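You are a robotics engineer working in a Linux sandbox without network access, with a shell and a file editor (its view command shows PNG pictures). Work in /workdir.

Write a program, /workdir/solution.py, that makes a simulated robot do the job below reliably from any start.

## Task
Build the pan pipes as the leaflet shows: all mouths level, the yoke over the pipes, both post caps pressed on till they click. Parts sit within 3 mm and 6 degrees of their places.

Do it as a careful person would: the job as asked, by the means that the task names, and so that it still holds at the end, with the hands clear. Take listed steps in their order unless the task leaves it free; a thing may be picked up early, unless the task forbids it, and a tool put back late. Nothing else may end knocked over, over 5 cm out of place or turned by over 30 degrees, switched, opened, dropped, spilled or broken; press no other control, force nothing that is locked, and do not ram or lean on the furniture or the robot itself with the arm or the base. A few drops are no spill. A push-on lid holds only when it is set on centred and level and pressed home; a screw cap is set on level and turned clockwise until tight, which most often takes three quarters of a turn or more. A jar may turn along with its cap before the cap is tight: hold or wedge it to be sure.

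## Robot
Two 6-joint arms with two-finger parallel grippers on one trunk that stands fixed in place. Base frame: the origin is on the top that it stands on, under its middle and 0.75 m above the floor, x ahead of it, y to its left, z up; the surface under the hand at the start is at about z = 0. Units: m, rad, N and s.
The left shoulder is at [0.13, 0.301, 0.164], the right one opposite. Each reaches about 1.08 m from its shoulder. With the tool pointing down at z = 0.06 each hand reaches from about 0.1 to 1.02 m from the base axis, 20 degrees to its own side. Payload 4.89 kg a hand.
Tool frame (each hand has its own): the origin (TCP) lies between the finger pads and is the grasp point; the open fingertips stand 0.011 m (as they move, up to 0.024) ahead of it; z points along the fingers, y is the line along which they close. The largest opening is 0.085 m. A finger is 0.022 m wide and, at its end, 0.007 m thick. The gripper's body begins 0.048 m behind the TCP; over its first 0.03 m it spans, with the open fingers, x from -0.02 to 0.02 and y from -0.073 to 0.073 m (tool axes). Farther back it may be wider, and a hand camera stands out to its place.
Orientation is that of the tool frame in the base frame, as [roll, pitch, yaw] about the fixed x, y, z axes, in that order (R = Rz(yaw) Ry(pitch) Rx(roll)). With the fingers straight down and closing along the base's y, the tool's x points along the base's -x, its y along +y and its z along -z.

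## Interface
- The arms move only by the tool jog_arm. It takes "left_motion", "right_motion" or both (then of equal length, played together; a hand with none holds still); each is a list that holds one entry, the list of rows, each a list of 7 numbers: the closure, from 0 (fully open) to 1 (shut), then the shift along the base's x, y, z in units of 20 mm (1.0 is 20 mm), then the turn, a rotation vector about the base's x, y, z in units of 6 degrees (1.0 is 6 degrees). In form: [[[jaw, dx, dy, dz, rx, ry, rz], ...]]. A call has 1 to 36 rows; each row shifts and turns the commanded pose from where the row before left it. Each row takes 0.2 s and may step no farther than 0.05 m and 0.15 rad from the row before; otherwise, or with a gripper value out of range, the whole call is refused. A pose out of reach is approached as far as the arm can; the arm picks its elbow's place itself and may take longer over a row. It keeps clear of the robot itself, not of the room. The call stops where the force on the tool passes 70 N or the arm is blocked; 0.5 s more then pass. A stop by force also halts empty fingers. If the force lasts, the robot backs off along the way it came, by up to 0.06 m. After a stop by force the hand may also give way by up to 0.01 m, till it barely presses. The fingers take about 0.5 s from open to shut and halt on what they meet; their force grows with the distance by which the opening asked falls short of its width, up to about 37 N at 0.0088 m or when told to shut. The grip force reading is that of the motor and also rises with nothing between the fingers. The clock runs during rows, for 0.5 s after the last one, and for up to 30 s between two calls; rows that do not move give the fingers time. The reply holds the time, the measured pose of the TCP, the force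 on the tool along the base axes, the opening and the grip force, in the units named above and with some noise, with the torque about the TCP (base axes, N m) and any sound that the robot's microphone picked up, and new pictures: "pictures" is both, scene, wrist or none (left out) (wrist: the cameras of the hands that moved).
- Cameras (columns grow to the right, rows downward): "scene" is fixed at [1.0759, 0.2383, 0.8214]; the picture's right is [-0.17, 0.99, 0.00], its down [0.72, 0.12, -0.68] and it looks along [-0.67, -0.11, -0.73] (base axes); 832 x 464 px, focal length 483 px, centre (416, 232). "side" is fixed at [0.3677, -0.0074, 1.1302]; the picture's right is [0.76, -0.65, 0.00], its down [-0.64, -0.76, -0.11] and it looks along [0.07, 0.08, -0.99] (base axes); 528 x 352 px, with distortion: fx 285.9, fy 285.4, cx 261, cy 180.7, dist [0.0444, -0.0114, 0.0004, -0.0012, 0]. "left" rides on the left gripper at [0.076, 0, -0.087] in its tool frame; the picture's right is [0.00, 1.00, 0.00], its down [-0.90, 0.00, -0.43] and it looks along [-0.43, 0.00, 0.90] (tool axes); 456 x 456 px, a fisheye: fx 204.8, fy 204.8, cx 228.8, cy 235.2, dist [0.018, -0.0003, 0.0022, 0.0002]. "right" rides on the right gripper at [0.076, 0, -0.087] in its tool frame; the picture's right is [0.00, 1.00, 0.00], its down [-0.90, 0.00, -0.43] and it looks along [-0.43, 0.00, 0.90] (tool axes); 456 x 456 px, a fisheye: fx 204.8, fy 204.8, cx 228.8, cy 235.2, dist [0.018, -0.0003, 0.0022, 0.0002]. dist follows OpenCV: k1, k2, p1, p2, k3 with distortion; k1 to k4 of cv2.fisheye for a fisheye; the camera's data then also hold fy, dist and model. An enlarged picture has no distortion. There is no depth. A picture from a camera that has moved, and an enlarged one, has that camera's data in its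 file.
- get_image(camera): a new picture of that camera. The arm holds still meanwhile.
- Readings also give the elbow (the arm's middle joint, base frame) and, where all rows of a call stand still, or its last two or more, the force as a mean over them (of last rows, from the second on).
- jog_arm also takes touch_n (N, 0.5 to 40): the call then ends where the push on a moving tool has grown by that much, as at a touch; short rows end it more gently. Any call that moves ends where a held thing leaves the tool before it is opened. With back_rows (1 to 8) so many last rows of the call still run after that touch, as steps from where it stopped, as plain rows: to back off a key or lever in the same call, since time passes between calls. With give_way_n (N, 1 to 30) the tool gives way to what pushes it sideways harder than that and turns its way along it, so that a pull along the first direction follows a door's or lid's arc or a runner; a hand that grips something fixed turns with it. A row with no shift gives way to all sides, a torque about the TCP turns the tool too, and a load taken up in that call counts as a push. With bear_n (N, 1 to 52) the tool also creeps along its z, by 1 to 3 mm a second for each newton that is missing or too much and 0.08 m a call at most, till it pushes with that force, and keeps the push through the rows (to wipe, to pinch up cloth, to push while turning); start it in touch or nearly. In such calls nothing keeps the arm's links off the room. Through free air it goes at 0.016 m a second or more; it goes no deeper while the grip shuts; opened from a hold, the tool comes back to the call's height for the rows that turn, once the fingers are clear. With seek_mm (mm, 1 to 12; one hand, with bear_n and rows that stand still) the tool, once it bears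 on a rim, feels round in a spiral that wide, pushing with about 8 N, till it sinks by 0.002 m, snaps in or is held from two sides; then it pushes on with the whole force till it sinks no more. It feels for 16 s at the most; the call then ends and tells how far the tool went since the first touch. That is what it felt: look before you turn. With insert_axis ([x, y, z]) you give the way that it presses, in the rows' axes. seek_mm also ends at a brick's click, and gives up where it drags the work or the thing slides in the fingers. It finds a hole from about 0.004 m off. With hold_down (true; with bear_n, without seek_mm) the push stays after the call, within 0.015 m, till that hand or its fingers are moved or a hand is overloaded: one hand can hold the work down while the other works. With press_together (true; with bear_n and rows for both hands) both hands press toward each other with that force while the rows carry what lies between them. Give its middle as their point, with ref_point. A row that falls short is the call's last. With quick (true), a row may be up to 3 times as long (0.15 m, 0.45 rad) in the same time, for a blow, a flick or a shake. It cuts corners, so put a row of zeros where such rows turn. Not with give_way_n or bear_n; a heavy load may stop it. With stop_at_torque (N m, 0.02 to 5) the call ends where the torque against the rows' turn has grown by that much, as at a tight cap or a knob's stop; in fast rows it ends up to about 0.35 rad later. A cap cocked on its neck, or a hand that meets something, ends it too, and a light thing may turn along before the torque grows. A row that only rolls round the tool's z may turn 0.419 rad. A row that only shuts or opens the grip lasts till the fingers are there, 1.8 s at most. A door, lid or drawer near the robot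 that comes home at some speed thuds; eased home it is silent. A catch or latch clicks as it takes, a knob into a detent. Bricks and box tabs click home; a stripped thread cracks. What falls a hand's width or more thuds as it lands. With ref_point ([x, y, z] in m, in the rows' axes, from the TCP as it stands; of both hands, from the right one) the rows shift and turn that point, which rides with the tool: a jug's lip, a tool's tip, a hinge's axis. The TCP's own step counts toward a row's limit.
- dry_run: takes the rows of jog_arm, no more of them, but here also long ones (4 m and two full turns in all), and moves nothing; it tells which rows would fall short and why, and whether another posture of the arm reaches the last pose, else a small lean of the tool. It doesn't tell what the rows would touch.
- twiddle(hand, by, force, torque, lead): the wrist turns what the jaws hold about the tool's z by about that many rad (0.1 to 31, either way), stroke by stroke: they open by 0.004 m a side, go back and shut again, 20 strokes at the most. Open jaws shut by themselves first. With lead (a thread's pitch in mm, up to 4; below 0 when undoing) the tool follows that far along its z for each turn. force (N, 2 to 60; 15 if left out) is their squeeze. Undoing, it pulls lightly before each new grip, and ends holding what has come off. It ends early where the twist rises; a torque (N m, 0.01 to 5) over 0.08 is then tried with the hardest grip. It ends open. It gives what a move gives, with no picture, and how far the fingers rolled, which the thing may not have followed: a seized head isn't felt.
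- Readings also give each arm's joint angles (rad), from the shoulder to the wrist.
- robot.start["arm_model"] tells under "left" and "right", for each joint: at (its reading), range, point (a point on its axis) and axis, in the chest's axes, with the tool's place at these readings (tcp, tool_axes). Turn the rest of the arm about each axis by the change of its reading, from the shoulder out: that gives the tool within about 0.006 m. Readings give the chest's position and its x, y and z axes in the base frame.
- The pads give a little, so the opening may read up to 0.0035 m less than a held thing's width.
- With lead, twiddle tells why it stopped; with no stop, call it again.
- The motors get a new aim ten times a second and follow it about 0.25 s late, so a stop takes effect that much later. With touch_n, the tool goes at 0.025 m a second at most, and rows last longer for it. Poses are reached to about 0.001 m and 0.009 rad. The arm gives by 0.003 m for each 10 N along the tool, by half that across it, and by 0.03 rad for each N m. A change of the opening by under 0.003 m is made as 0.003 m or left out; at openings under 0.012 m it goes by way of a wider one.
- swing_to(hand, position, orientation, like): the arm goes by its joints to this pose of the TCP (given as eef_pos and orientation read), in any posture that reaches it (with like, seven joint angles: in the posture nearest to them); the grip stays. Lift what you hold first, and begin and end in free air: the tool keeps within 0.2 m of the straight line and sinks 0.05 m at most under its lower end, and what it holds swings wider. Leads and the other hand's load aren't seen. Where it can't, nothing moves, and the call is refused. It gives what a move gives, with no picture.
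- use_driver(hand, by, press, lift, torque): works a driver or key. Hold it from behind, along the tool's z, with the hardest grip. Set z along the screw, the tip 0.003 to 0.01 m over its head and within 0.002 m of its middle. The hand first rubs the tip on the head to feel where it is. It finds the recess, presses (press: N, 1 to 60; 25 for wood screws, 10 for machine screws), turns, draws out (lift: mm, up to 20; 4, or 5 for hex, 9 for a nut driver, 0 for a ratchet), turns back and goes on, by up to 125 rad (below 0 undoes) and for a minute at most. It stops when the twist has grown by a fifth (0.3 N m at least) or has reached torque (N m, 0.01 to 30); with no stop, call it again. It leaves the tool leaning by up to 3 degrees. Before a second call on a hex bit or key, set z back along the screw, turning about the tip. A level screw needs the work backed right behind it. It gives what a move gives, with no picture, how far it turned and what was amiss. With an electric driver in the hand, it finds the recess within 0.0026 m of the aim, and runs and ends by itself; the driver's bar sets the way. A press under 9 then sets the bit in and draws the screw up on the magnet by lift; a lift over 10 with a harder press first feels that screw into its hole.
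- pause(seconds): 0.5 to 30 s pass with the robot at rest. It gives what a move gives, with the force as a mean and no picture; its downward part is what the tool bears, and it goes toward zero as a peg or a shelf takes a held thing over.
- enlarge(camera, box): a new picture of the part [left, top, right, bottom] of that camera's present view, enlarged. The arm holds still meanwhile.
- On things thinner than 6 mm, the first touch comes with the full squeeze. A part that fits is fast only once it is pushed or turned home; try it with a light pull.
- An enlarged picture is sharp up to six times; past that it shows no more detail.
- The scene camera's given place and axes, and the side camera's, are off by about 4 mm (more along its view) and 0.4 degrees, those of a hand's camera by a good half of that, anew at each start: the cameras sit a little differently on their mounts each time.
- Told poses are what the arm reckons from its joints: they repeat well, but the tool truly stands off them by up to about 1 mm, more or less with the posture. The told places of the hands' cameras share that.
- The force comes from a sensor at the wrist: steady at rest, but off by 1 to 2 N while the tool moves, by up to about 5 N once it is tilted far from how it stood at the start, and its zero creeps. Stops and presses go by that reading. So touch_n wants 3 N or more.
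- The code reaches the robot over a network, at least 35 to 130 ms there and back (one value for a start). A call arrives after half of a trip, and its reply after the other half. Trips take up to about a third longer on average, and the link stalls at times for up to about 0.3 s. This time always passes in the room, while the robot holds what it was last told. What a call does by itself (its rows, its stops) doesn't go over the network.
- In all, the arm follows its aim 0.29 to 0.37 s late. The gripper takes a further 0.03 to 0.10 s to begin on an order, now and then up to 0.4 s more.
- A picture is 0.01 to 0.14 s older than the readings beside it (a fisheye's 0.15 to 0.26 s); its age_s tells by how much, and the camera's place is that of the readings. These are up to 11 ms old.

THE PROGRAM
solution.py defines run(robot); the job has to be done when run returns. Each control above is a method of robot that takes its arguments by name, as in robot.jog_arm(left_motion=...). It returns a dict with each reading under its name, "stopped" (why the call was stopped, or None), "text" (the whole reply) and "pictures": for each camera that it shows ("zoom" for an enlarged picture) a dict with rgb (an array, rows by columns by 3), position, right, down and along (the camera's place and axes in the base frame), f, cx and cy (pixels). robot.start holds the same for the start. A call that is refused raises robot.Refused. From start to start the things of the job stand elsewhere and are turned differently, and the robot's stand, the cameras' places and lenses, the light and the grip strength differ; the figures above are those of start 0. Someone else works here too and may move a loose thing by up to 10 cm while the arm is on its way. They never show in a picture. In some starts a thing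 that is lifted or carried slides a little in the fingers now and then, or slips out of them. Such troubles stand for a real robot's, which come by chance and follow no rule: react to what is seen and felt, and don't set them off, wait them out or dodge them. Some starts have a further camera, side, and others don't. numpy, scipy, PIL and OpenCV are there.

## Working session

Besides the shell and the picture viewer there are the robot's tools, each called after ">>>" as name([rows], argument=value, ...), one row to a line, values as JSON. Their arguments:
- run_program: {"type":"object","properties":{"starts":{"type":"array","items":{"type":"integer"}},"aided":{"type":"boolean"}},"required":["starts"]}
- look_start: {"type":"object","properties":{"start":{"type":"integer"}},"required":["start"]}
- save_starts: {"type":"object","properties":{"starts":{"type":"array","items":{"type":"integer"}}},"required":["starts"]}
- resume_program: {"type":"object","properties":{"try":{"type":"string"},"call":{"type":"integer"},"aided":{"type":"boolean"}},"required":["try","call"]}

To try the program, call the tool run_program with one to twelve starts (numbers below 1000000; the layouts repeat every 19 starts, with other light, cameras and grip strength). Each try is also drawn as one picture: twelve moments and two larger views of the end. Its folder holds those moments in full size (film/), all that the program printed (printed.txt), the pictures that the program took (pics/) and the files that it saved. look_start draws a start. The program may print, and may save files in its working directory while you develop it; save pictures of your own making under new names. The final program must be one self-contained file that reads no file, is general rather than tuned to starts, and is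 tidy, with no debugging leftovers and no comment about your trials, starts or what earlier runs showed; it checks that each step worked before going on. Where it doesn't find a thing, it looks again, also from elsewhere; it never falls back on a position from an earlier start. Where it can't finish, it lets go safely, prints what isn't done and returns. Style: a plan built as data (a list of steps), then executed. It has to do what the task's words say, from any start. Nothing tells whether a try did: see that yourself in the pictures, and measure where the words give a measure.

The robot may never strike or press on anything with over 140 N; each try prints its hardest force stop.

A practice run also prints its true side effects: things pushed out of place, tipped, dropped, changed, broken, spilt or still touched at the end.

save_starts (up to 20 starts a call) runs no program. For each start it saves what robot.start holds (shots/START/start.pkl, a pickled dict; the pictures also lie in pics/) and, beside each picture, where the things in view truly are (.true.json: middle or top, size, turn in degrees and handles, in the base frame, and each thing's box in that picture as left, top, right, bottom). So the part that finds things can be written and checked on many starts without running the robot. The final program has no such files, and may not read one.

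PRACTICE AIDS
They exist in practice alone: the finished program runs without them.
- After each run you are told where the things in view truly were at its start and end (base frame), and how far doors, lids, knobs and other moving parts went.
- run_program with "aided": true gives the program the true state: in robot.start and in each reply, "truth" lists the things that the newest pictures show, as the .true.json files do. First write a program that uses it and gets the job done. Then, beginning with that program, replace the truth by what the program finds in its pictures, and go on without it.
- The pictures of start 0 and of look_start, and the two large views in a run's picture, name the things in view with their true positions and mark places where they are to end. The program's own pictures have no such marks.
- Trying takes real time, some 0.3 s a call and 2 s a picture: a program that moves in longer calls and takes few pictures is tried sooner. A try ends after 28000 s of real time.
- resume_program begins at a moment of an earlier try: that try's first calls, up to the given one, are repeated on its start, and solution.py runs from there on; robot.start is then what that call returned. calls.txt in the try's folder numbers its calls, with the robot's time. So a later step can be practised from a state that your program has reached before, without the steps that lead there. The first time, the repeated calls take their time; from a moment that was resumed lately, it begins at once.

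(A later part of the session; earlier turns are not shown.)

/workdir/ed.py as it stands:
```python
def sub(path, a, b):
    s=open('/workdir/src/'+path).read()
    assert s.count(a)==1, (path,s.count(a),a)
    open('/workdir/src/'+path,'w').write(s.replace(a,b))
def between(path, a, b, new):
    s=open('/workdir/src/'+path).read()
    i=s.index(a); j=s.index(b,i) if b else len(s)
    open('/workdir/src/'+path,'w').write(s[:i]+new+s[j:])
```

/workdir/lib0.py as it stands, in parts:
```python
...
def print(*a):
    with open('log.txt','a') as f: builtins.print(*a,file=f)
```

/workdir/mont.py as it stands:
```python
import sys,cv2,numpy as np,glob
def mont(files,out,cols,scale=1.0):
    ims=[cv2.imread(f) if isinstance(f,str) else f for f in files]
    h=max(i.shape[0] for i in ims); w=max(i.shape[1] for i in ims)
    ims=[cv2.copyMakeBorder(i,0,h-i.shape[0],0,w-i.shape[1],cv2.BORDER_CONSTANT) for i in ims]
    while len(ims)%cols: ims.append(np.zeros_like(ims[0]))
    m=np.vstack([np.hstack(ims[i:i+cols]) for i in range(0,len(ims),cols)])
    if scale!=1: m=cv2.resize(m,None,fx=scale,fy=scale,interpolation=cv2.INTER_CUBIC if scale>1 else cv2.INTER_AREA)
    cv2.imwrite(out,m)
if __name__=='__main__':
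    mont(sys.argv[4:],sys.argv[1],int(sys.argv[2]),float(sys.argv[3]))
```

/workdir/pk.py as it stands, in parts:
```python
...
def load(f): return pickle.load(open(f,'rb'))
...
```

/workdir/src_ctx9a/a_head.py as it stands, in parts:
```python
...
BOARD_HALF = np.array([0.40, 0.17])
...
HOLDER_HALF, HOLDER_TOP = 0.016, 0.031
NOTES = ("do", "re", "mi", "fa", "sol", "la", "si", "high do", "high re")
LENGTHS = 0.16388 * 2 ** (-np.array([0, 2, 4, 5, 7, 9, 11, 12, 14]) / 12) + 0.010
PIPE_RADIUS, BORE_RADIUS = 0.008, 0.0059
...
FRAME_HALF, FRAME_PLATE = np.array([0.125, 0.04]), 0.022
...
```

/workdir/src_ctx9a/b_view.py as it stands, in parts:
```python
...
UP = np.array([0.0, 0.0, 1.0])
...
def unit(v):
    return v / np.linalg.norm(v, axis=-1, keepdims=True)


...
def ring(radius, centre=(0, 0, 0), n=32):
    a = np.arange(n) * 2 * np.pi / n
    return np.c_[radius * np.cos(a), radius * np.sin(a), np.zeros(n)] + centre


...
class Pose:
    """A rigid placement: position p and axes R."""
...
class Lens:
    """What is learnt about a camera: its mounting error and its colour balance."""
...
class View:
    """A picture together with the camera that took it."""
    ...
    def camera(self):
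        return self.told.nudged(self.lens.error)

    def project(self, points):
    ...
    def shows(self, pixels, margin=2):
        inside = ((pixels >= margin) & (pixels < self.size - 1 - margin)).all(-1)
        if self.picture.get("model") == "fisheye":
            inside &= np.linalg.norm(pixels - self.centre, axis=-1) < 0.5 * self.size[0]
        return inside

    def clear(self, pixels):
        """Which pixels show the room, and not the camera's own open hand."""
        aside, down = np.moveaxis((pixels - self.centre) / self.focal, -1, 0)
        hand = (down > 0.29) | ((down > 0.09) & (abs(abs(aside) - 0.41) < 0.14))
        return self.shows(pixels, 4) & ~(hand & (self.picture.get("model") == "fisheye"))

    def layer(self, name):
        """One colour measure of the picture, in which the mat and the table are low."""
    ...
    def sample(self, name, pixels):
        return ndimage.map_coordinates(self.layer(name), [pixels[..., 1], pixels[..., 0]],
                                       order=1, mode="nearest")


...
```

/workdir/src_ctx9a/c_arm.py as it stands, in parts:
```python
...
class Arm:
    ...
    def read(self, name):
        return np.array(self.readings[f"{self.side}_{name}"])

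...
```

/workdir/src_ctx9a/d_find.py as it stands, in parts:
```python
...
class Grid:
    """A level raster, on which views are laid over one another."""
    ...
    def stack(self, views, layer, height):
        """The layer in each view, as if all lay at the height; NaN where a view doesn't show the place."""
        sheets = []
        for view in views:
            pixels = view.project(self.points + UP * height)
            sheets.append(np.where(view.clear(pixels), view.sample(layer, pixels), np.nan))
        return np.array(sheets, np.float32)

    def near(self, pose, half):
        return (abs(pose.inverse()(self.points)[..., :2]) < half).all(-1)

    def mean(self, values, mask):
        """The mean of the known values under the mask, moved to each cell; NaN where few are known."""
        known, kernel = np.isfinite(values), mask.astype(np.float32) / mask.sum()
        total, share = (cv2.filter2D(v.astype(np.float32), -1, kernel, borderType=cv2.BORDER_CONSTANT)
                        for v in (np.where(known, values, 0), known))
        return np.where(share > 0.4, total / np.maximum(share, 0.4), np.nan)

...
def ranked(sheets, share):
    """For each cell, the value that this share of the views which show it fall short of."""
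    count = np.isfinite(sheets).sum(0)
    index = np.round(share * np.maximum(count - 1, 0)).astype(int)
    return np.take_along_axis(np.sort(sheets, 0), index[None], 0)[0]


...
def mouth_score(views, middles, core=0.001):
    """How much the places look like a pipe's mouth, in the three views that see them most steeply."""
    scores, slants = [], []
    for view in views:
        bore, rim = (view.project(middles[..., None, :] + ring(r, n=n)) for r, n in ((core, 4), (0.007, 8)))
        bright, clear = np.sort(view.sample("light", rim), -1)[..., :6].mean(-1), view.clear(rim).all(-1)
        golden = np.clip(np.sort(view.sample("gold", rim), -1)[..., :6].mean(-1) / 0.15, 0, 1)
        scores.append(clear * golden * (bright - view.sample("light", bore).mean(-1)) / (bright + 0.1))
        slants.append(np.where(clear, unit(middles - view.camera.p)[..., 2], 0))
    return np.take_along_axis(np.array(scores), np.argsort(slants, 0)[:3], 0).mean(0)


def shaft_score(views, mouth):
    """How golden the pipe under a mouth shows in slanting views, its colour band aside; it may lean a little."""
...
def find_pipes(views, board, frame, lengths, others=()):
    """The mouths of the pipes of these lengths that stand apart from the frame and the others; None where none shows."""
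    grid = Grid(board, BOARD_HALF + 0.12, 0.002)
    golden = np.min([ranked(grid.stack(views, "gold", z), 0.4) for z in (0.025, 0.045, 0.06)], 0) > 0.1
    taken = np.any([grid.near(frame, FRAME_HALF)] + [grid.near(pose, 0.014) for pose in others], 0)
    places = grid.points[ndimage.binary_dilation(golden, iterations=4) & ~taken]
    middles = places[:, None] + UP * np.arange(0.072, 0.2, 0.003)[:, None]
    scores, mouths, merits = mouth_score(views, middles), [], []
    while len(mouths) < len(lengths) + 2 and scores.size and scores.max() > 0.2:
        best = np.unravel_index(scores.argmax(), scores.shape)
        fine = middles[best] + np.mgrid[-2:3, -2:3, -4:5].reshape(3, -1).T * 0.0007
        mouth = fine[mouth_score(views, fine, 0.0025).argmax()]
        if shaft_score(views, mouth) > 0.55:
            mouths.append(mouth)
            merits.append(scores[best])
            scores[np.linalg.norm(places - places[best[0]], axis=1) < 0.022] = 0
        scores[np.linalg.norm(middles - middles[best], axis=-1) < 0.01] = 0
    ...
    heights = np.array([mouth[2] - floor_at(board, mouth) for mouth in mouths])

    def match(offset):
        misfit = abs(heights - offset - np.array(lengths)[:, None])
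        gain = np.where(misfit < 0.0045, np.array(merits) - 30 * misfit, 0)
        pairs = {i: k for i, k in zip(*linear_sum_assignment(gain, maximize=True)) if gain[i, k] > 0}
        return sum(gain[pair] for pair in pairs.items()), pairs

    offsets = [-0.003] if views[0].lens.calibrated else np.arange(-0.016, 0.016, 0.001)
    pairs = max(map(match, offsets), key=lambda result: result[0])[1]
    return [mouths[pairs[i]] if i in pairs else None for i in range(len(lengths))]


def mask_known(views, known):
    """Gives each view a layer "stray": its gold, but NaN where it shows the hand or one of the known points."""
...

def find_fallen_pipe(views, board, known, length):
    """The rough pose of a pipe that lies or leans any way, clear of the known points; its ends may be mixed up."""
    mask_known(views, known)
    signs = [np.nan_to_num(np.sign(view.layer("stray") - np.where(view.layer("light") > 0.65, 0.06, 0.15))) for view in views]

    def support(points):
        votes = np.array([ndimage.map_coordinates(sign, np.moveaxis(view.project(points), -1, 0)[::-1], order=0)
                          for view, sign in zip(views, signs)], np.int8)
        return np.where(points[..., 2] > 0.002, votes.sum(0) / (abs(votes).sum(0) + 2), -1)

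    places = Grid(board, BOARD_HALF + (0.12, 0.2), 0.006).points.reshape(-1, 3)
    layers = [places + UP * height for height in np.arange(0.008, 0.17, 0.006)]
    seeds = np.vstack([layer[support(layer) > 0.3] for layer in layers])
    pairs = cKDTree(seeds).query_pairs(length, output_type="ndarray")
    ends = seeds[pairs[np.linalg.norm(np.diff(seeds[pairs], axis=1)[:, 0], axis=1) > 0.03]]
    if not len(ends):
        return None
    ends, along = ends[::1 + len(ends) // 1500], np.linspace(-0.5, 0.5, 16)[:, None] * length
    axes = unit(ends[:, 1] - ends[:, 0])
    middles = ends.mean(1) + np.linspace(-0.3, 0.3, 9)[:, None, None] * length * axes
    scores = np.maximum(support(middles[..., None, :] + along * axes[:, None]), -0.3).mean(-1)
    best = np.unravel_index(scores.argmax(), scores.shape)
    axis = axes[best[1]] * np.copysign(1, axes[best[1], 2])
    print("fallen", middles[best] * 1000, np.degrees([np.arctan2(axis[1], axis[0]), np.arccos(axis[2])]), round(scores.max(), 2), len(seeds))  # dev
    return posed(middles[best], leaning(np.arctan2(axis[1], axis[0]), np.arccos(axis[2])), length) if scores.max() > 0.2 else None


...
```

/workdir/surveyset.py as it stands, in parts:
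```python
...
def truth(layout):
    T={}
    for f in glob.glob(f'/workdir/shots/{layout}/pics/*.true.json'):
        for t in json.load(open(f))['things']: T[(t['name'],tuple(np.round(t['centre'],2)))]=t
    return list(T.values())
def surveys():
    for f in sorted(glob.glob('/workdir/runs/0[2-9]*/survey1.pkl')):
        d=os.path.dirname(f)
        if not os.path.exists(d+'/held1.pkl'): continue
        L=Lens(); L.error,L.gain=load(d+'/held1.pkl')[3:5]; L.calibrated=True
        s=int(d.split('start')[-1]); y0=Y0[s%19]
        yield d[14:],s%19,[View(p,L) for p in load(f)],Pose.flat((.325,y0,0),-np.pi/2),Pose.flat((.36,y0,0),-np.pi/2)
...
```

View /tmp/o.png

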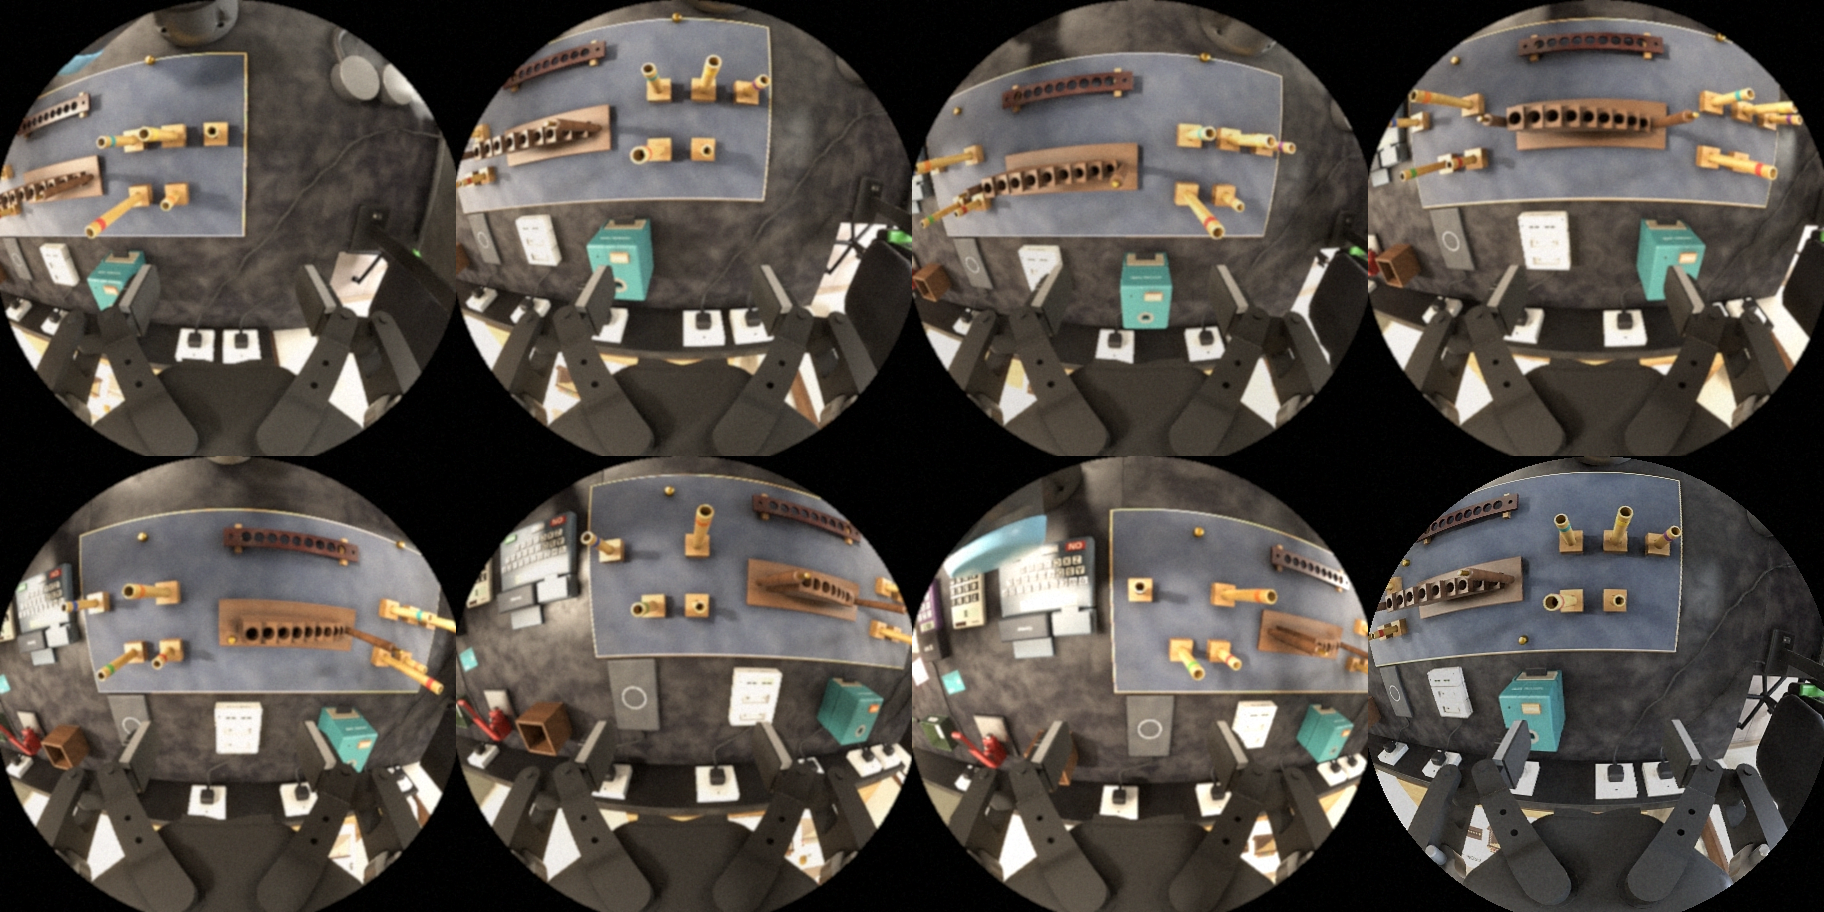

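```bash
cd /workdir && cat > /tmp/m1.py <<'E'
exec(open('/workdir/surveyset.py').read())
for name,layout,views,board,frame in surveys():
    if not name.endswith(('041_start118','040_start110')): continue
    print(name)
    for t in truth(layout):
        if t['name'].endswith(' pipe'):
            m=np.array([*t['centre'][:2],t['foot_top_z'][1]])
            g=m+np.mgrid[-2:3,-2:3,-8:5].reshape(3,-1).T*0.0007
            s=mouth_score(views,g); m2=g[s.argmax()]
            out=[]
            for view in views:
                bore, rim = (view.project(m2 + ring(r, n=n)) for r, n in ((.001, 4), (0.007, 8)))
                if not view.clear(rim).all(): continue
                bright=np.sort(view.sample("light", rim))[:6].mean(); gold=np.sort(view.sample("gold", rim))[:6].mean()
                out.append((round(float(unit(m2-view.camera.p)[2]),2),round(float(bright),2),round(float(view.sample("light",bore).mean()),2),round(float(gold),2)))
            print(t['name'],round(float(s.max()),2),(m2-m)*1000,sorted(out)[:3])
print(load('/workdir/runs/041_start118/exam148.pkl')[0]['rgb'].shape)
E
python3 /tmp/m1.py
```

```text
040_start110
do pipe 0.43 [ 0.   0.7 -4.2] [(-0.98, 0.51, 0.09, 0.1), (-0.86, 0.57, 0.23, 0.13), (-0.72, 0.46, 0.24, 0.14)]
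re pipe 0.28 [ 0.   0.7 -5.6] [(-0.91, 0.47, 0.14, 0.09), (-0.9, 0.44, 0.18, 0.1), (-0.83, 0.63, 0.37, 0.07)]
mi pipe 0.38 [ 0.7  0.7 -5.6] [(-0.93, 0.44, 0.17, 0.13), (-0.92, 0.43, 0.11, 0.1), (-0.83, 0.59, 0.32, 0.11)]
fa pipe 0.26 [ 0.   1.4 -4.2] [(-0.98, 0.44, 0.07, 0.09), (-0.9, 0.61, 0.26, 0.07), (-0.77, 0.47, 0.3, 0.07)]
sol pipe 0.3 [ 0.7  0.  -5.6] [(-0.95, 0.58, 0.18, 0.07), (-0.93, 0.41, 0.12, 0.11), (-0.84, 0.43, 0.23, 0.08)]
la pipe 0.38 [ 1.4 -0.7 -4.2] [(-1.0, 0.48, 0.07, 0.13), (-0.86, 0.39, 0.16, 0.11), (-0.73, 0.49, 0.23, 0.07)]
si pipe 0.35 [ 0.   1.4 -5.6] [(-1.0, 0.44, 0.07, 0.12), (-0.89, 0.48, 0.12, 0.08), (-0.77, 0.59, 0.41, 0.1)]
high do pipe 0.31 [ 0.   0.7 -5.6] [(-1.0, 0.57, 0.09, 0.11), (-0.9, 0.47, 0.2, 0.06), (-0.86, 0.6, 0.38, 0.09)]
high re pipe 0.39 [ 0.   0.  -5.6] [(-0.99, 0.55, 0.09, 0.11), (-0.92, 0.47, 0.19, 0.11), (-0.86, 0.57, 0.29, 0.11)]
041_start118
do pipe 0.25 [ 0.   0.7 -3.5] [(-0.98, 0.63, 0.13, 0.06), (-0.85, 0.56, 0.23, 0.09), (-0.72, 0.59, 0.37, 0.09)]
re pipe 0.48 [ 0.   0.7 -4.2] [(-0.91, 0.45, 0.09, 0.14), (-0.9, 0.48, 0.16, 0.11), (-0.82, 0.51, 0.26, 0.16)]
mi pipe 0.26 [ 0.7  0.7 -4.9] [(-0.92, 0.53, 0.2, 0.07), (-0.92, 0.54, 0.21, 0.11), (-0.83, 0.57, 0.4, 0.1)]
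fa pipe 0.25 [ 0.   0.7 -4.9] [(-0.98, 0.55, 0.14, 0.08), (-0.9, 0.62, 0.3, 0.11), (-0.77, 0.52, 0.38, 0.06)]
sol pipe 0.17 [ 0.   0.  -5.6] [(-0.95, 0.55, 0.21, 0.06), (-0.93, 0.53, 0.17, 0.05), (-0.83, 0.55, 0.32, 0.05)]
la pipe 0.18 [ 1.4  0.  -2.8] [(-1.0, 0.64, 0.12, 0.08), (-0.86, 0.48, 0.23, 0.06), (-0.72, 0.59, 0.38, 0.01)]
si pipe 0.33 [ 0.   0.7 -3.5] [(-1.0, 0.59, 0.07, 0.12), (-0.89, 0.58, 0.2, 0.08), (-0.77, 0.56, 0.46, 0.07)]
high do pipe 0.3 [-0.7  0.  -2.8] [(-1.0, 0.61, 0.11, 0.12), (-0.9, 0.57, 0.24, 0.06), (-0.86, 0.64, 0.49, 0.1)]
high re pipe 0.26 [ 0.  -0.7 -3.5] [(-0.99, 0.6, 0.13, 0.11), (-0.91, 0.57, 0.31, 0.07), (-0.85, 0.57, 0.41, 0.07)]
(456, 456, 3)
```

```bash
cd /workdir && cat > mouthset.py <<'E'
exec(open('/workdir/surveyset.py').read())
import io,contextlib
def variant(norm,k):
    def ms(views, middles, core=0.001):
        scores, slants = [], []
        for view in views:
            bore, rim = (view.project(middles[..., None, :] + ring(r, n=n)) for r, n in ((core, 4), (0.007, 8)))
            bright, clear = np.sort(view.sample("light", rim), -1)[..., :6].mean(-1), view.clear(rim).all(-1)
            golden = np.clip(np.sort(view.sample("gold", rim), -1)[..., :k].mean(-1) / norm, 0, 1)
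            scores.append(clear * golden * (bright - view.sample("light", bore).mean(-1)) / (bright + 0.1))
            slants.append(np.where(clear, unit(middles - view.camera.p)[..., 2], 0))
        return np.take_along_axis(np.array(scores), np.argsort(slants, 0)[:3], 0).mean(0)
    return ms
def mouths(views,board,frame,ms,thr=0.12,n=12):
    grid = Grid(board, BOARD_HALF + 0.12, 0.002)
    golden = np.min([ranked(grid.stack(views, "gold", z), 0.4) for z in (0.025, 0.045, 0.06)], 0) > 0.1
    places = grid.points[ndimage.binary_dilation(golden, iterations=4) & ~grid.near(frame, FRAME_HALF)]
    middles = places[:, None] + UP * np.arange(0.072, 0.2, 0.003)[:, None]
    scores, out = ms(views, middles), []
    while len(out) < n and scores.max() > thr:
        best = np.unravel_index(scores.argmax(), scores.shape)
        fine = middles[best] + np.mgrid[-2:3, -2:3, -4:5].reshape(3, -1).T * 0.0007
        mouth = fine[ms(views, fine, 0.0025).argmax()]
        if shaft_score(views, mouth) > 0.55:
            out.append((scores[best],mouth))
            scores[np.linalg.norm(places - places[best[0]], axis=1) < 0.022] = 0
        scores[np.linalg.norm(middles - middles[best], axis=-1) < 0.01] = 0
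    return out
if __name__=='__main__':
    pick=sys.argv[1].split(',')
    for name,layout,views,board,frame in surveys():
        if name.split('start')[1] not in pick or name[:3] in ('036','038','039','035'): continue
        T=np.array([[*t['centre'][:2],t['foot_top_z'][1]] for t in truth(layout) if t['name'].endswith(' pipe')])
        row=[]
        for norm,k in ((.15,6),(.1,6),(.07,6),(.04,6)):
            o=mouths(views,board,frame,variant(norm,k))
            ok=[(s,(m-T)[np.linalg.norm((m-T)[:,:2],axis=1).argmin()]) for s,m in o]
            tr=[(s,d[2]) for s,d in ok if np.linalg.norm(d[:2])<.004 and abs(d[2]+.003)<.006]; fa=[s for s,d in ok if not(np.linalg.norm(d[:2])<.004 and abs(d[2]+.003)<.006)]
            row.append(f"{len(tr)}/{len(T)} {min(s for s,_ in tr):.2f} f{max(fa,default=0):.2f} z{min(z for _,z in tr)*1000:.1f}..{max(z for _,z in tr)*1000:.1f}")
        print(name,' | '.join(row),flush=True)
E
(python3 mouthset.py 118,110,67,78,65,113 > /tmp/a.txt &  python3 mouthset.py 120,109,112,104,69,119,102 > /tmp/b.txt; wait); cat /tmp/a.txt /tmp/b.txt
```

```text
033_start65 9/9 0.25 f0.19 z-4.7..-2.6 | 9/9 0.37 f0.20 z-4.7..-1.6 | 9/9 0.46 f0.21 z-3.6..-1.6 | 9/9 0.51 f0.21 z-3.4..-0.9
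033_start67 9/9 0.22 f0.16 z-5.0..-1.8 | 9/9 0.32 f0.22 z-5.0..-1.3 | 9/9 0.42 f0.20 z-3.6..-1.3 | 9/9 0.46 f0.21 z-3.6..-1.3
034_start78 9/9 0.25 f0.19 z-4.3..-1.3 | 9/9 0.37 f0.20 z-3.9..-1.3 | 9/9 0.46 f0.20 z-4.3..-1.3 | 9/9 0.47 f0.22 z-2.6..0.1
040_start110 9/9 0.24 f0.21 z-5.3..-2.0 | 9/9 0.35 f0.27 z-5.3..-2.0 | 9/9 0.46 f0.28 z-5.3..-2.2 | 9/9 0.50 f0.28 z-3.9..-2.0
040_start113 9/9 0.26 f0.19 z-4.7..-2.9 | 9/9 0.38 f0.21 z-3.6..-1.6 | 9/9 0.49 f0.21 z-3.6..-1.2 | 9/9 0.53 f0.22 z-2.7..-1.3
041_start118 9/9 0.17 f0.17 z-5.0..-2.2 | 9/9 0.25 f0.20 z-5.0..-1.6 | 9/9 0.36 f0.20 z-5.0..-0.9 | 9/9 0.46 f0.19 z-3.6..-0.7
033_start69 9/9 0.35 f0.18 z-5.3..-2.3 | 9/9 0.46 f0.24 z-4.6..-1.6 | 9/9 0.49 f0.24 z-3.9..-0.9 | 9/9 0.50 f0.24 z-2.6..-0.9
037_start102 9/9 0.30 f0.18 z-4.6..-2.2 | 9/9 0.40 f0.22 z-4.6..-1.3 | 9/9 0.48 f0.23 z-3.3..-0.6 | 9/9 0.53 f0.23 z-2.3..-0.6
037_start104 9/9 0.53 f0.23 z-3.9..-2.0 | 9/9 0.56 f0.28 z-2.0..-0.9 | 9/9 0.56 f0.28 z-2.0..-0.6 | 9/9 0.56 f0.28 z-2.0..-0.6
037_start109 9/9 0.35 f0.24 z-4.0..-1.9 | 9/9 0.50 f0.28 z-4.0..-1.3 | 9/9 0.55 f0.28 z-3.6..-1.3 | 9/9 0.56 f0.28 z-2.0..-0.6
040_start112 9/9 0.49 f0.24 z-4.3..-2.2 | 9/9 0.57 f0.30 z-3.7..-1.9 | 9/9 0.57 f0.30 z-2.6..-0.6 | 9/9 0.57 f0.30 z-2.6..-0.6
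041_start112 9/9 0.49 f0.24 z-4.3..-2.3 | 9/9 0.57 f0.31 z-3.0..-1.3 | 9/9 0.57 f0.31 z-2.2..-0.6 | 9/9 0.57 f0.31 z-2.2..0.3
041_start119 9/9 0.39 f0.27 z-4.0..-2.2 | 9/9 0.47 f0.27 z-3.6..-0.7 | 9/9 0.48 f0.27 z-2.0..0.1 | 9/9 0.48 f0.27 z-2.0..0.1
041_start120 9/9 0.31 f0.24 z-4.0..-2.0 | 9/9 0.46 f0.24 z-3.6..-1.9 | 9/9 0.53 f0.24 z-2.7..-1.3 | 9/9 0.54 f0.24 z-2.0..-1.2
```

```bash
cd /workdir && python3 - <<'E'
exec(open('/workdir/ed.py').read())
sub('d_find.py','[..., :6].mean(-1) / 0.15, 0, 1)','[..., :6].mean(-1) / 0.04, 0, 1)')
sub('d_find.py','scores.size and scores.max() > 0.2:','scores.size and scores.max() > 0.28:')
sub('d_find.py','offsets = [-0.003] if','offsets = [-0.002] if')
E
cat > /tmp/m2.py <<'E'
exec(open('/workdir/surveyset.py').read())
import io,contextlib
par=int(sys.argv[1])
for n,(name,layout,views,board,frame) in enumerate(surveys()):
    if n%2!=par or name[:3] in ('036','038','039','035') or name[:3]<'033': continue
    T={t['name']:np.array([*t['centre'][:2],t['foot_top_z'][1]]) for t in truth(layout) if t['name'].endswith(' pipe')}
    res=[]
    for cal in (1,0):
        L=views[0].lens
        if not cal: L.error=np.zeros(6); L.calibrated=False
        with contextlib.redirect_stdout(io.StringIO()) as f: M=find_pipes(views,board,frame,LENGTHS)
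        sc=[float(x) for x in re.findall(r'[\d.]+',f.getvalue().strip().split('\n')[-1])]
        d=[None if m is None else m-T.get(k+' pipe',m) for k,m in zip(NOTES,M)]
        bad=[k for k,x in zip(NOTES,d) if x is None or np.linalg.norm(x[:2])>.008]
        res.append(f"{bad} 9th {sc[8] if len(sc)>8 else 0:.0f} extra {sc[9:]}")
    print(name,*res,flush=True)
E
(python3 /tmp/m2.py 0 > /tmp/a.txt & python3 /tmp/m2.py 1 > /tmp/b.txt; wait); cat /tmp/a.txt /tmp/b.txt | sort | awk '{printf "%s; ", $0} END{print ""}' | sed 's/extra \[\]//g; s/_start/\//g; s/\[\] 9th//g'
```

```text
033/60  52   50 ; 033/61  56 extra [33.56]  56 extra [33.95]; 033/62  57 extra [28.42]  58 extra [28.12]; 033/63  52   53 ; 033/64  54   54 ; 033/65  51   51 ; 033/66  53   51 ; 033/67  46   45 ; 033/68  56   57 extra [28.02]; 033/69  50   53 ; 034/70  44   44 ; 034/71  51 extra [28.41]  52 ; 034/72  56 extra [28.21]  52 ; 034/73  55   53 ; 034/74  53   52 ; 034/75  56 extra [30.15]  55 extra [30.13]; 034/76  50   51 ; 034/77  54   52 ; 034/78  47   46 ; 034/88  53   52 ; 037/100  57   55 ; 037/101  57 extra [31.67]  56 extra [31.86]; 037/102  53   52 ; 037/103  55   56 ; 037/104  56 extra [28.27]  56 extra [32.35]; 037/105  55 extra [28.63]  54 extra [28.12]; 037/106  54   54 ; 037/107  54   53 ; 037/108  43   42 ; 037/109  56   55 ; 040/110  50   50 ; 040/111  59 extra [33.49]  56 extra [33.11]; 040/112  57 extra [30.47]  57 extra [31.2, 28.18]; 040/113  53   51 ; 040/114  56 extra [29.92]  55 extra [28.78]; 040/115  56   56 ; 040/116  52   52 ; 040/117  55 extra [29.22]  55 extra [29.13]; 041/111  59 extra [32.27]  56 extra [31.94]; 041/112  57 extra [30.92]  57 extra [31.3]; 041/118  46   44 ; 041/119  48   49 ; 041/120  54   52 ; 041/121  50   49 ; 041/122  56 extra [32.33]  54 extra [32.65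]; 041/123  51   50 ; 
```

```bash
cd /workdir && sed -i 's/scores.size and scores.max() > 0.28:/scores.size and scores.max() > 0.3:/' src/d_find.py && cat dropset.py; ls runs/*/fall*.pkl; cat > /tmp/v.py <<'E'
exec(open('/workdir/dev.py').read())
P,err,gain,bp,bR,known,name=load('/workdir/runs/041_start118/fall6.pkl')
L=Lens();L.error,L.gain=err,gain
views=[View(p,L) for p in P]
mask_known(views,known)
ims=[]
for v in views:
    u=v.project(np.array([.466,.315,.017])).astype(int)
    if not v.shows(u,40): continue
    c=v.picture['rgb'][u[1]-40:u[1]+40,u[0]-50:u[0]+50,::-1]
    s=np.nan_to_num(np.sign(v.layer("stray") - np.where(v.layer("light") > 0.65, 0.06, 0.15)))[u[1]-40:u[1]+40,u[0]-50:u[0]+50]
    if c.shape[:2]!=(80,100): continue
    ims.append(cv2.resize(np.vstack([c,np.dstack([(s*127+128).astype(np.uint8)]*3)]),None,fx=2,fy=2,interpolation=0))
cv2.imwrite('/tmp/o.png',np.hstack(ims[:9]))
E
python3 /tmp/v.py
```

```text
exec(open('/workdir/dev.py').read())
def dropset(d):
    T,Z,V,err,gain,bp,bR,fp,fR,stands,fitted=load(f'/workdir/runs/{d}/drops.pkl')
    lens=Lens(); lens.error=err; lens.gain=gain; lens.calibrated=True
    return dict(T=T,Z=[(t,[View(p,lens) for p in zs]) for t,zs in Z],V=[View(p,lens) for p in V],lens=lens,board=Pose(bp,bR),frame=Pose(fp,fR),stands=stands,fitted=fitted)
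SETS=['025_start3','025_start2','025_start9','025_start16']
runs/028_start3/fall10.pkl
runs/028_start3/fall12.pkl
runs/028_start3/fall14.pkl
runs/028_start3/fall16.pkl
runs/028_start3/fall18.pkl
runs/028_start3/fall20.pkl
runs/028_start3/fall22.pkl
runs/028_start3/fall25.pkl
runs/028_start3/fall27.pkl
runs/028_start3/fall4.pkl
runs/028_start3/fall6.pkl
runs/028_start9/fall11.pkl
runs/028_start9/fall13.pkl
runs/028_start9/fall15.pkl
runs/028_start9/fall17.pkl
runs/028_start9/fall3.pkl
runs/028_start9/fall5.pkl
runs/028_start9/fall7.pkl
runs/028_start9/fall9.pkl
runs/030_start0/fall3.pkl
runs/030_start0/fall7.pkl
runs/030_start12/fall11.pkl
runs/030_start12/fall13.pkl
runs/030_start12/fall15.pkl
runs/030_start12/fall3.pkl
runs/030_start12/fall9.pkl
runs/030_start16/fall5.pkl
runs/030_start2/fall3.pkl
runs/030_start2/fall5.pkl
runs/030_start2/fall7.pkl
runs/030_start2/fall9.pkl
runs/031_start13/fall3.pkl
runs/032_start13/fall4.pkl
runs/032_start13/fall6.pkl
runs/032_start13/fall8.pkl
runs/032_start15/fall11.pkl
runs/032_start15/fall3.pkl
runs/032_start15/fall5.pkl
runs/032_start15/fall7.pkl
runs/032_start15/fall9.pkl
runs/032_start6/fall3.pkl
runs/032_start6/fall5.pkl
runs/032_start6/fall7.pkl
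runs/041_start118/fall10.pkl
runs/041_start118/fall2.pkl
runs/041_start118/fall4.pkl
runs/041_start118/fall6.pkl
runs/041_start118/fall8.pkl
```

View /tmp/o.png

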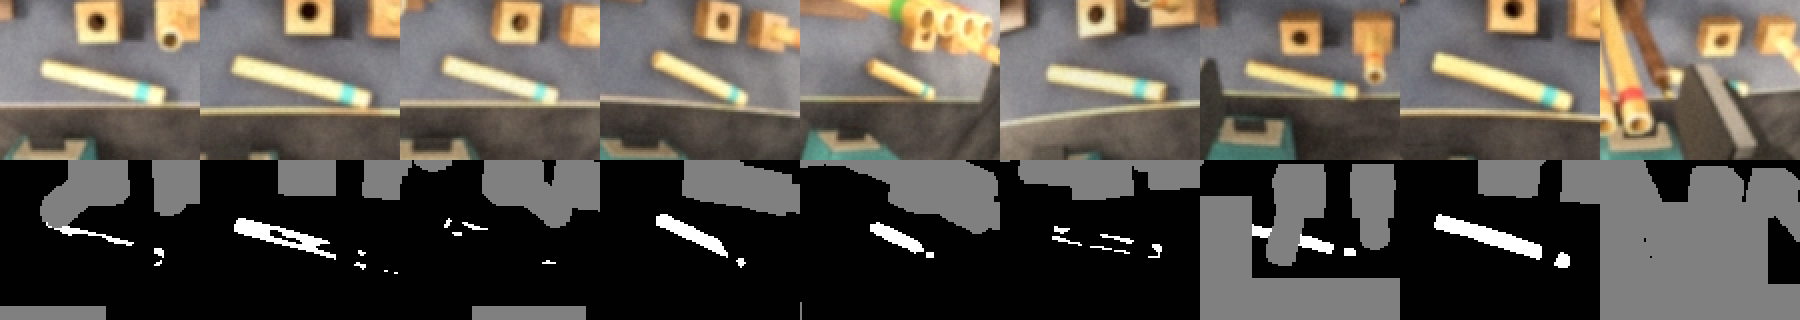

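```bash
cd /workdir && cat > /tmp/v.py <<'E'
exec(open('/workdir/dev.py').read())
P,err,gain,bp,bR,known,name=load('/workdir/runs/041_start118/fall6.pkl')
L=Lens();L.error,L.gain=err,gain
print(gain)
views=[View(p,L) for p in P]
for nm,pt in (('pipe',[.463,.303,.022]),('charger',[.578,.02,.03])):
  for v in views:
    u=v.project(np.array([pt]))
    if not v.clear(u)[0]: continue
    i=u[0].round().astype(int)
    print(nm,v.picture['rgb'][i[1],i[0]],v.sample('gold',u),v.sample('light',u))
E
python3 /tmp/v.py; for d in runs/03[3-7]* runs/04*; do python3 -c "
import pickle,sys
print(pickle.load(open('$d/held1.pkl','rb'))[4].round(2),end=' ')" 2>/dev/null; done
```

```text
[0.85 0.9  0.99]
pipe [255 254 218] [0.02] [0.86]
pipe [255 250 198] [0.06] [0.83]
pipe [254 248 205] [0.04] [0.83]
pipe [254 238 171] [0.1] [0.79]
pipe [255 222 139] [0.16] [0.73]
pipe [255 254 189] [0.1] [0.81]
pipe [229 186 115] [0.15] [0.62]
pipe [244 239 208] [0.02] [0.82]
pipe [247 232 158] [0.13] [0.73]
pipe [255 249 177] [0.11] [0.8]
pipe [252 239 172] [0.12] [0.76]
pipe [217 197  96] [0.27] [0.59]
pipe [253 238 182] [0.1] [0.75]
charger [255 251 239] [-0.02] [0.88]
charger [248 238 226] [-0.02] [0.86]
charger [251 248 240] [-0.03] [0.87]
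charger [253 253 238] [-0.02] [0.89]
charger [255 252 224] [0.01] [0.86]
charger [242 228 210] [-0.01] [0.8]
charger [244 238 234] [-0.03] [0.84]
charger [249 242 230] [-0.02] [0.86]
charger [243 239 228] [-0.02] [0.85]
charger [249 243 226] [-0.01] [0.85]
[0.93 0.92 0.91] [0.96 0.99 1.04] [0.98 1.05 1.08] [1.03 1.05 1.08] [0.88 0.82 0.76] [0.88 0.93 1.01] [1.03 0.99 1.02] [0.85 0.86 0.86] [1.26 1.26 1.21] [0.85 0.91 0.97] [1.25 1.3  1.38] [0.87 0.88 0.86] [0.94 0.99 1.03] [1.15 1.16 1.14] [1.26 1.21 1.15] [1.16 1.12 1.15] [1.03 1.05 1.05] [1.11 1.14 1.21] [0.92 1.   1.03] [0.84 0.83 0.84] [1.03 1.05 1.05] [0.93 1.   1.03] [1.2  1.2  1.19] [1.1  1.07 1.07] [0.88 0.87 0.89] [1.21 1.18 1.19] [1.33 1.43 1.5 ] [0.99 1.03 1.04] [0.99 1.   0.99] [0.92 0.93 0.91] [1.25 1.27 1.31] [0.91 0.95 0.96] [0.81 0.85 0.89] [1.   0.97 0.99] [1.1  1.14 1.15] [0.88 0.94 1.06] [0.96 0.99 0.98] [1.06 1.1  1.19] [0.93 0.92 0.92] [1.04 1.08 1.14] [0.99 0.97 0.99] [1.1  1.14 1.16] [0.85 0.9  0.99] [1.01 0.99 0.96] [0.94 0.97 1.  ] [0.92 0.88 0.85] [1.1  1.09 1.12] [0.97 0.95 0.95] 
```

```bash
cd /workdir && python3 - <<'E'
exec(open('/workdir/ed.py').read())
sub('d_find.py','''    signs = [np.nan_to_num(np.sign(view.layer("stray") - np.where(view.layer("light") > 0.65, 0.06, 0.15))) for view in views]
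''','''    palest = [np.interp(view.layer("light"), (0.55, 0.65, 0.8), (0.15, 0.06, 0.015)) for view in views]
    signs = [np.nan_to_num(np.sign(view.layer("stray") - gold)) for view, gold in zip(views, palest)]
''')
sub('d_find.py','''    best = np.unravel_index(scores.argmax(), scores.shape)
    axis = axes''','''    scores *= middles[..., 2] - abs(axes[:, 2]) * length / 2 < HOLDER_TOP + 2 * PIPE_RADIUS
    best = np.unravel_index(scores.argmax(), scores.shape)
    axis = axes''')
E
cat > fallset.py <<'E'
exec(open('/workdir/dev.py').read())
import io,contextlib
new=find_fallen_pipe
exec(open('/workdir/src_ctx9a/d_find.py').read()); old=find_fallen_pipe
for n,f in enumerate(sorted(glob.glob('/workdir/runs/*/fall*.pkl'))):
    if n%2!=int(sys.argv[1]): continue
    try: P,err,gain,bp,bR,known,name=load(f)
    except Exception as e: continue
    L=Lens();L.error,L.gain=err,gain
    views=[View(p,L) for p in P]; out=[]; R=[]
    for fn in (old,new):
        with contextlib.redirect_stdout(io.StringIO()) as s: R.append(fn(views,Pose(bp,bR),known,LENGTHS[NOTES.index(name[:-5])]))
        out.append(s.getvalue().strip()[7:])
    same=all(r is not None for r in R) and np.linalg.norm(R[0](-UP*.05)-R[1](-UP*.05))<.02
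    print(f[14:-4],out[0].split()[-2:],out[1].split()[-2:]) if same else print(f[14:-4],'DIFF',*out)
E
(python3 fallset.py 0 > /tmp/a.txt & python3 fallset.py 1 > /tmp/b.txt; wait); cat /tmp/a.txt /tmp/b.txt | sort
```

```text
028_start3/fall10 ['0.68', '189'] ['0.72', '664']
028_start3/fall12 ['0.71', '223'] ['0.74', '1026']
028_start3/fall14 ['0.69', '257'] ['0.77', '1005']
028_start3/fall16 ['0.72', '239'] ['0.77', '702']
028_start3/fall18 ['0.73', '300'] ['0.77', '913']
028_start3/fall20 ['0.72', '287'] ['0.77', '1042']
028_start3/fall22 ['0.69', '285'] ['0.77', '820']
028_start3/fall25 ['0.84', '490'] ['0.86', '1060']
028_start3/fall27 ['0.84', '430'] ['0.85', '881']
028_start3/fall4 ['0.75', '224'] ['0.78', '933']
028_start3/fall6 ['0.65', '175'] ['0.71', '814']
028_start9/fall11 ['0.81', '646'] ['0.8', '3292']
028_start9/fall13 ['0.86', '608'] ['0.85', '4819']
028_start9/fall15 ['0.83', '864'] ['0.77', '5709']
028_start9/fall17 ['0.84', '2423'] ['0.84', '6991']
028_start9/fall3 ['0.75', '519'] ['0.7', '5148']
028_start9/fall5 ['0.75', '582'] ['0.73', '4248']
028_start9/fall7 ['0.73', '515'] ['0.68', '4787']
028_start9/fall9 ['0.84', '593'] ['0.84', '3097']
030_start0/fall3 DIFF [507.43 -21.52  13.12] [90.09 83.66] 0.8 526 [511.81 -23.26   8.  ] [-93.27  90.  ] 0.83 1966
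030_start0/fall7 ['0.84', '497'] ['0.83', '1852']
030_start12/fall11 ['0.64', '161'] ['0.64', '713']
030_start12/fall13 ['0.62', '141'] ['0.62', '959']
030_start12/fall15 ['0.64', '126'] ['0.63', '644']
030_start12/fall3 ['0.82', '418'] ['0.82', '1122']
030_start12/fall9 ['0.58', '152'] ['0.6', '807']
030_start16/fall5 ['0.72', '195'] ['0.76', '398']
030_start2/fall3 DIFF [426.54 492.05  24.31] [-168.57   29.53] -0.02 50 [574.4  447.59  83.94] [-116.44   56.15] 0.03 71
030_start2/fall5 ['0.31', '128'] ['0.31', '135']
030_start2/fall7 ['0.43', '64'] ['0.43', '84']
030_start2/fall9 DIFF [687.16 385.09  89.  ] [-116.44   56.15] 0.1 62 [691.99 394.78  81.74] [-116.44   56.15] 0.17 74
031_start13/fall3 ['0.77', '317'] ['0.78', '561']
032_start13/fall4 ['0.7', '288'] ['0.82', '1341']
032_start13/fall6 ['0.74', '403'] ['0.78', '1162']
032_start13/fall8 ['0.52', '248'] ['0.62', '1336']
032_start15/fall11 ['0.78', '282'] ['0.79', '407']
032_start15/fall3 ['0.82', '292'] ['0.83', '433']
032_start15/fall5 ['0.8', '295'] ['0.81', '413']
032_start15/fall7 ['0.78', '312'] ['0.81', '430']
032_start15/fall9 ['0.79', '302'] ['0.81', '423']
032_start6/fall3 ['0.74', '357'] ['0.8', '867']
032_start6/fall5 ['0.75', '428'] ['0.77', '1035']
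032_start6/fall7 ['0.71', '314'] ['0.69', '938']
041_start118/fall10 DIFF [ 645.83 -419.65   95.57] [112.18  60.88] 0.39 187 [462.74 318.04  14.  ] [-105.57   90.  ] 0.6 461
041_start118/fall2 DIFF [303.2  322.42  54.82] [-63.06  13.95] 0.61 378 [305.37 315.75  76.04] [90.38  4.09] 0.61 525
041_start118/fall4 ['0.41', '238'] ['0.43', '378']
041_start118/fall6 DIFF [ 621.94 -378.76  119.  ] [114.34  63.08] 0.57 271 [465.21 316.6   12.08] [-103.66   83.09] 0.68 511
041_start118/fall8 DIFF [ 586.65 -378.73  131.26] [120.12  49.03] 0.43 208 [460.98 309.73  16.15] [-106.32   84.53] 0.6 445
```

```bash
cd /workdir && python3 - <<'E'
exec(open('/workdir/ed.py').read())
sub('d_find.py','''    palest = [np.interp(view.layer("light"), (0.55, 0.65, 0.8), (0.15, 0.06, 0.015)) for view in views]
    signs = [np.nan_to_num(np.sign(view.layer("stray") - gold)) for view, gold in zip(views, palest)]
''','''    signs = [bamboo(view) for view in views]
''')
sub('d_find.py','''def find_fallen_pipe(''','''def bamboo(view):
    """1 where the view shows a stray pipe's colour, 0 where it is masked or too washed out to tell, else -1."""
    gold, light = view.layer("stray"), view.layer("light")
    return np.select([gold > np.where(light > 0.65, 0.06, 0.15), np.isnan(gold) | (gold > 0.01) & (light > 0.75)], [1, 0], -1)


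def find_fallen_pipe(''')
E
(python3 fallset.py 0 > /tmp/a.txt & python3 fallset.py 1 > /tmp/b.txt; wait); cat /tmp/a.txt /tmp/b.txt | sort | tr -d "'[]," | awk '{printf "%s; ", $0} END{print ""}' | sed 's/_start/\//g; s/fall//g'
```

```text
028/3/10 0.68 189 0.71 190; 028/3/12 0.71 223 0.72 253; 028/3/14 0.69 257 0.76 284; 028/3/16 0.72 239 0.75 253; 028/3/18 0.73 300 0.76 314; 028/3/20 DIFF 534.46 127.75  11.62 -109.91   85.12 0.72 287 525.99 108.9   14.   -109.91   90.   0.75 318; 028/3/22 0.69 285 0.73 311; 028/3/25 0.84 490 0.85 504; 028/3/27 0.84 430 0.85 435; 028/3/4 0.75 224 0.77 229; 028/3/6 0.65 175 0.67 187; 028/9/11 0.81 646 0.79 782; 028/9/13 0.86 608 0.86 751; 028/9/15 0.83 864 0.83 966; 028/9/17 0.84 2423 0.84 2587; 028/9/3 0.75 519 0.74 652; 028/9/5 0.75 582 0.73 693; 028/9/7 0.73 515 0.73 642; 028/9/9 0.84 593 0.84 723; 030/0/3 DIFF 507.43 -21.52  13.12 90.09 83.66 0.8 526 513.43 -23.22   8.   -89.91  90.   0.81 602; 030/0/7 DIFF 509.53 -22.29   8.   -94.31  90.   0.84 497 509.85 -25.3   10.42 87.23 87.14 0.82 571; 030/12/11 0.64 161 0.64 187; 030/12/13 0.62 141 0.63 181; 030/12/15 0.64 126 0.63 171; 030/12/3 0.82 418 0.82 457; 030/12/9 0.58 152 0.58 195; 030/16/5 0.72 195 0.74 214; 030/2/3 DIFF 426.54 492.05  24.31 -168.57   29.53 -0.02 50 672.59 397.06 101.42 -179.88   80.54 -0.0 53; 030/2/5 0.31 128 0.31 142; 030/2/7 0.43 64 0.43 78; 030/2/9 DIFF 687.16 385.09  89.   -116.44   56.15 0.1 62 687.16 385.09  89.   -116.44   56.15 0.11 65; 031/13/3 0.77 317 0.76 350; 032/13/4 0.7 288 0.76 302; 032/13/6 0.74 403 0.75 421; 032/13/8 0.52 248 0.61 288; 032/15/11 0.78 282 0.79 287; 032/15/3 0.82 292 0.83 312; 032/15/5 0.8 295 0.8 307; 032/15/7 0.78 312 0.79 317; 032/15/9 0.79 302 0.8 311; 032/6/3 0.74 357 0.75 371; 032/6/5 0.75 428 0.75 430; 032/6/7 0.71 314 0.71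 314; 041/118/10 DIFF  645.83 -419.65   95.57 112.18  60.88 0.39 187 464.37 316.22  14.   -108.06   78.1  0.5 291; 041/118/2 0.61 378 0.57 407; 041/118/4 0.41 238 0.43 254; 041/118/6 DIFF  621.94 -378.76  119.   114.34  63.08 0.57 271 463.2  308.33  18.22 -103.66   76.37 0.57 363; 041/118/8 DIFF  586.65 -378.73  131.26 120.12  49.03 0.43 208 462.68 312.36  11.14 -103.66   80.82 0.52 295; 
```

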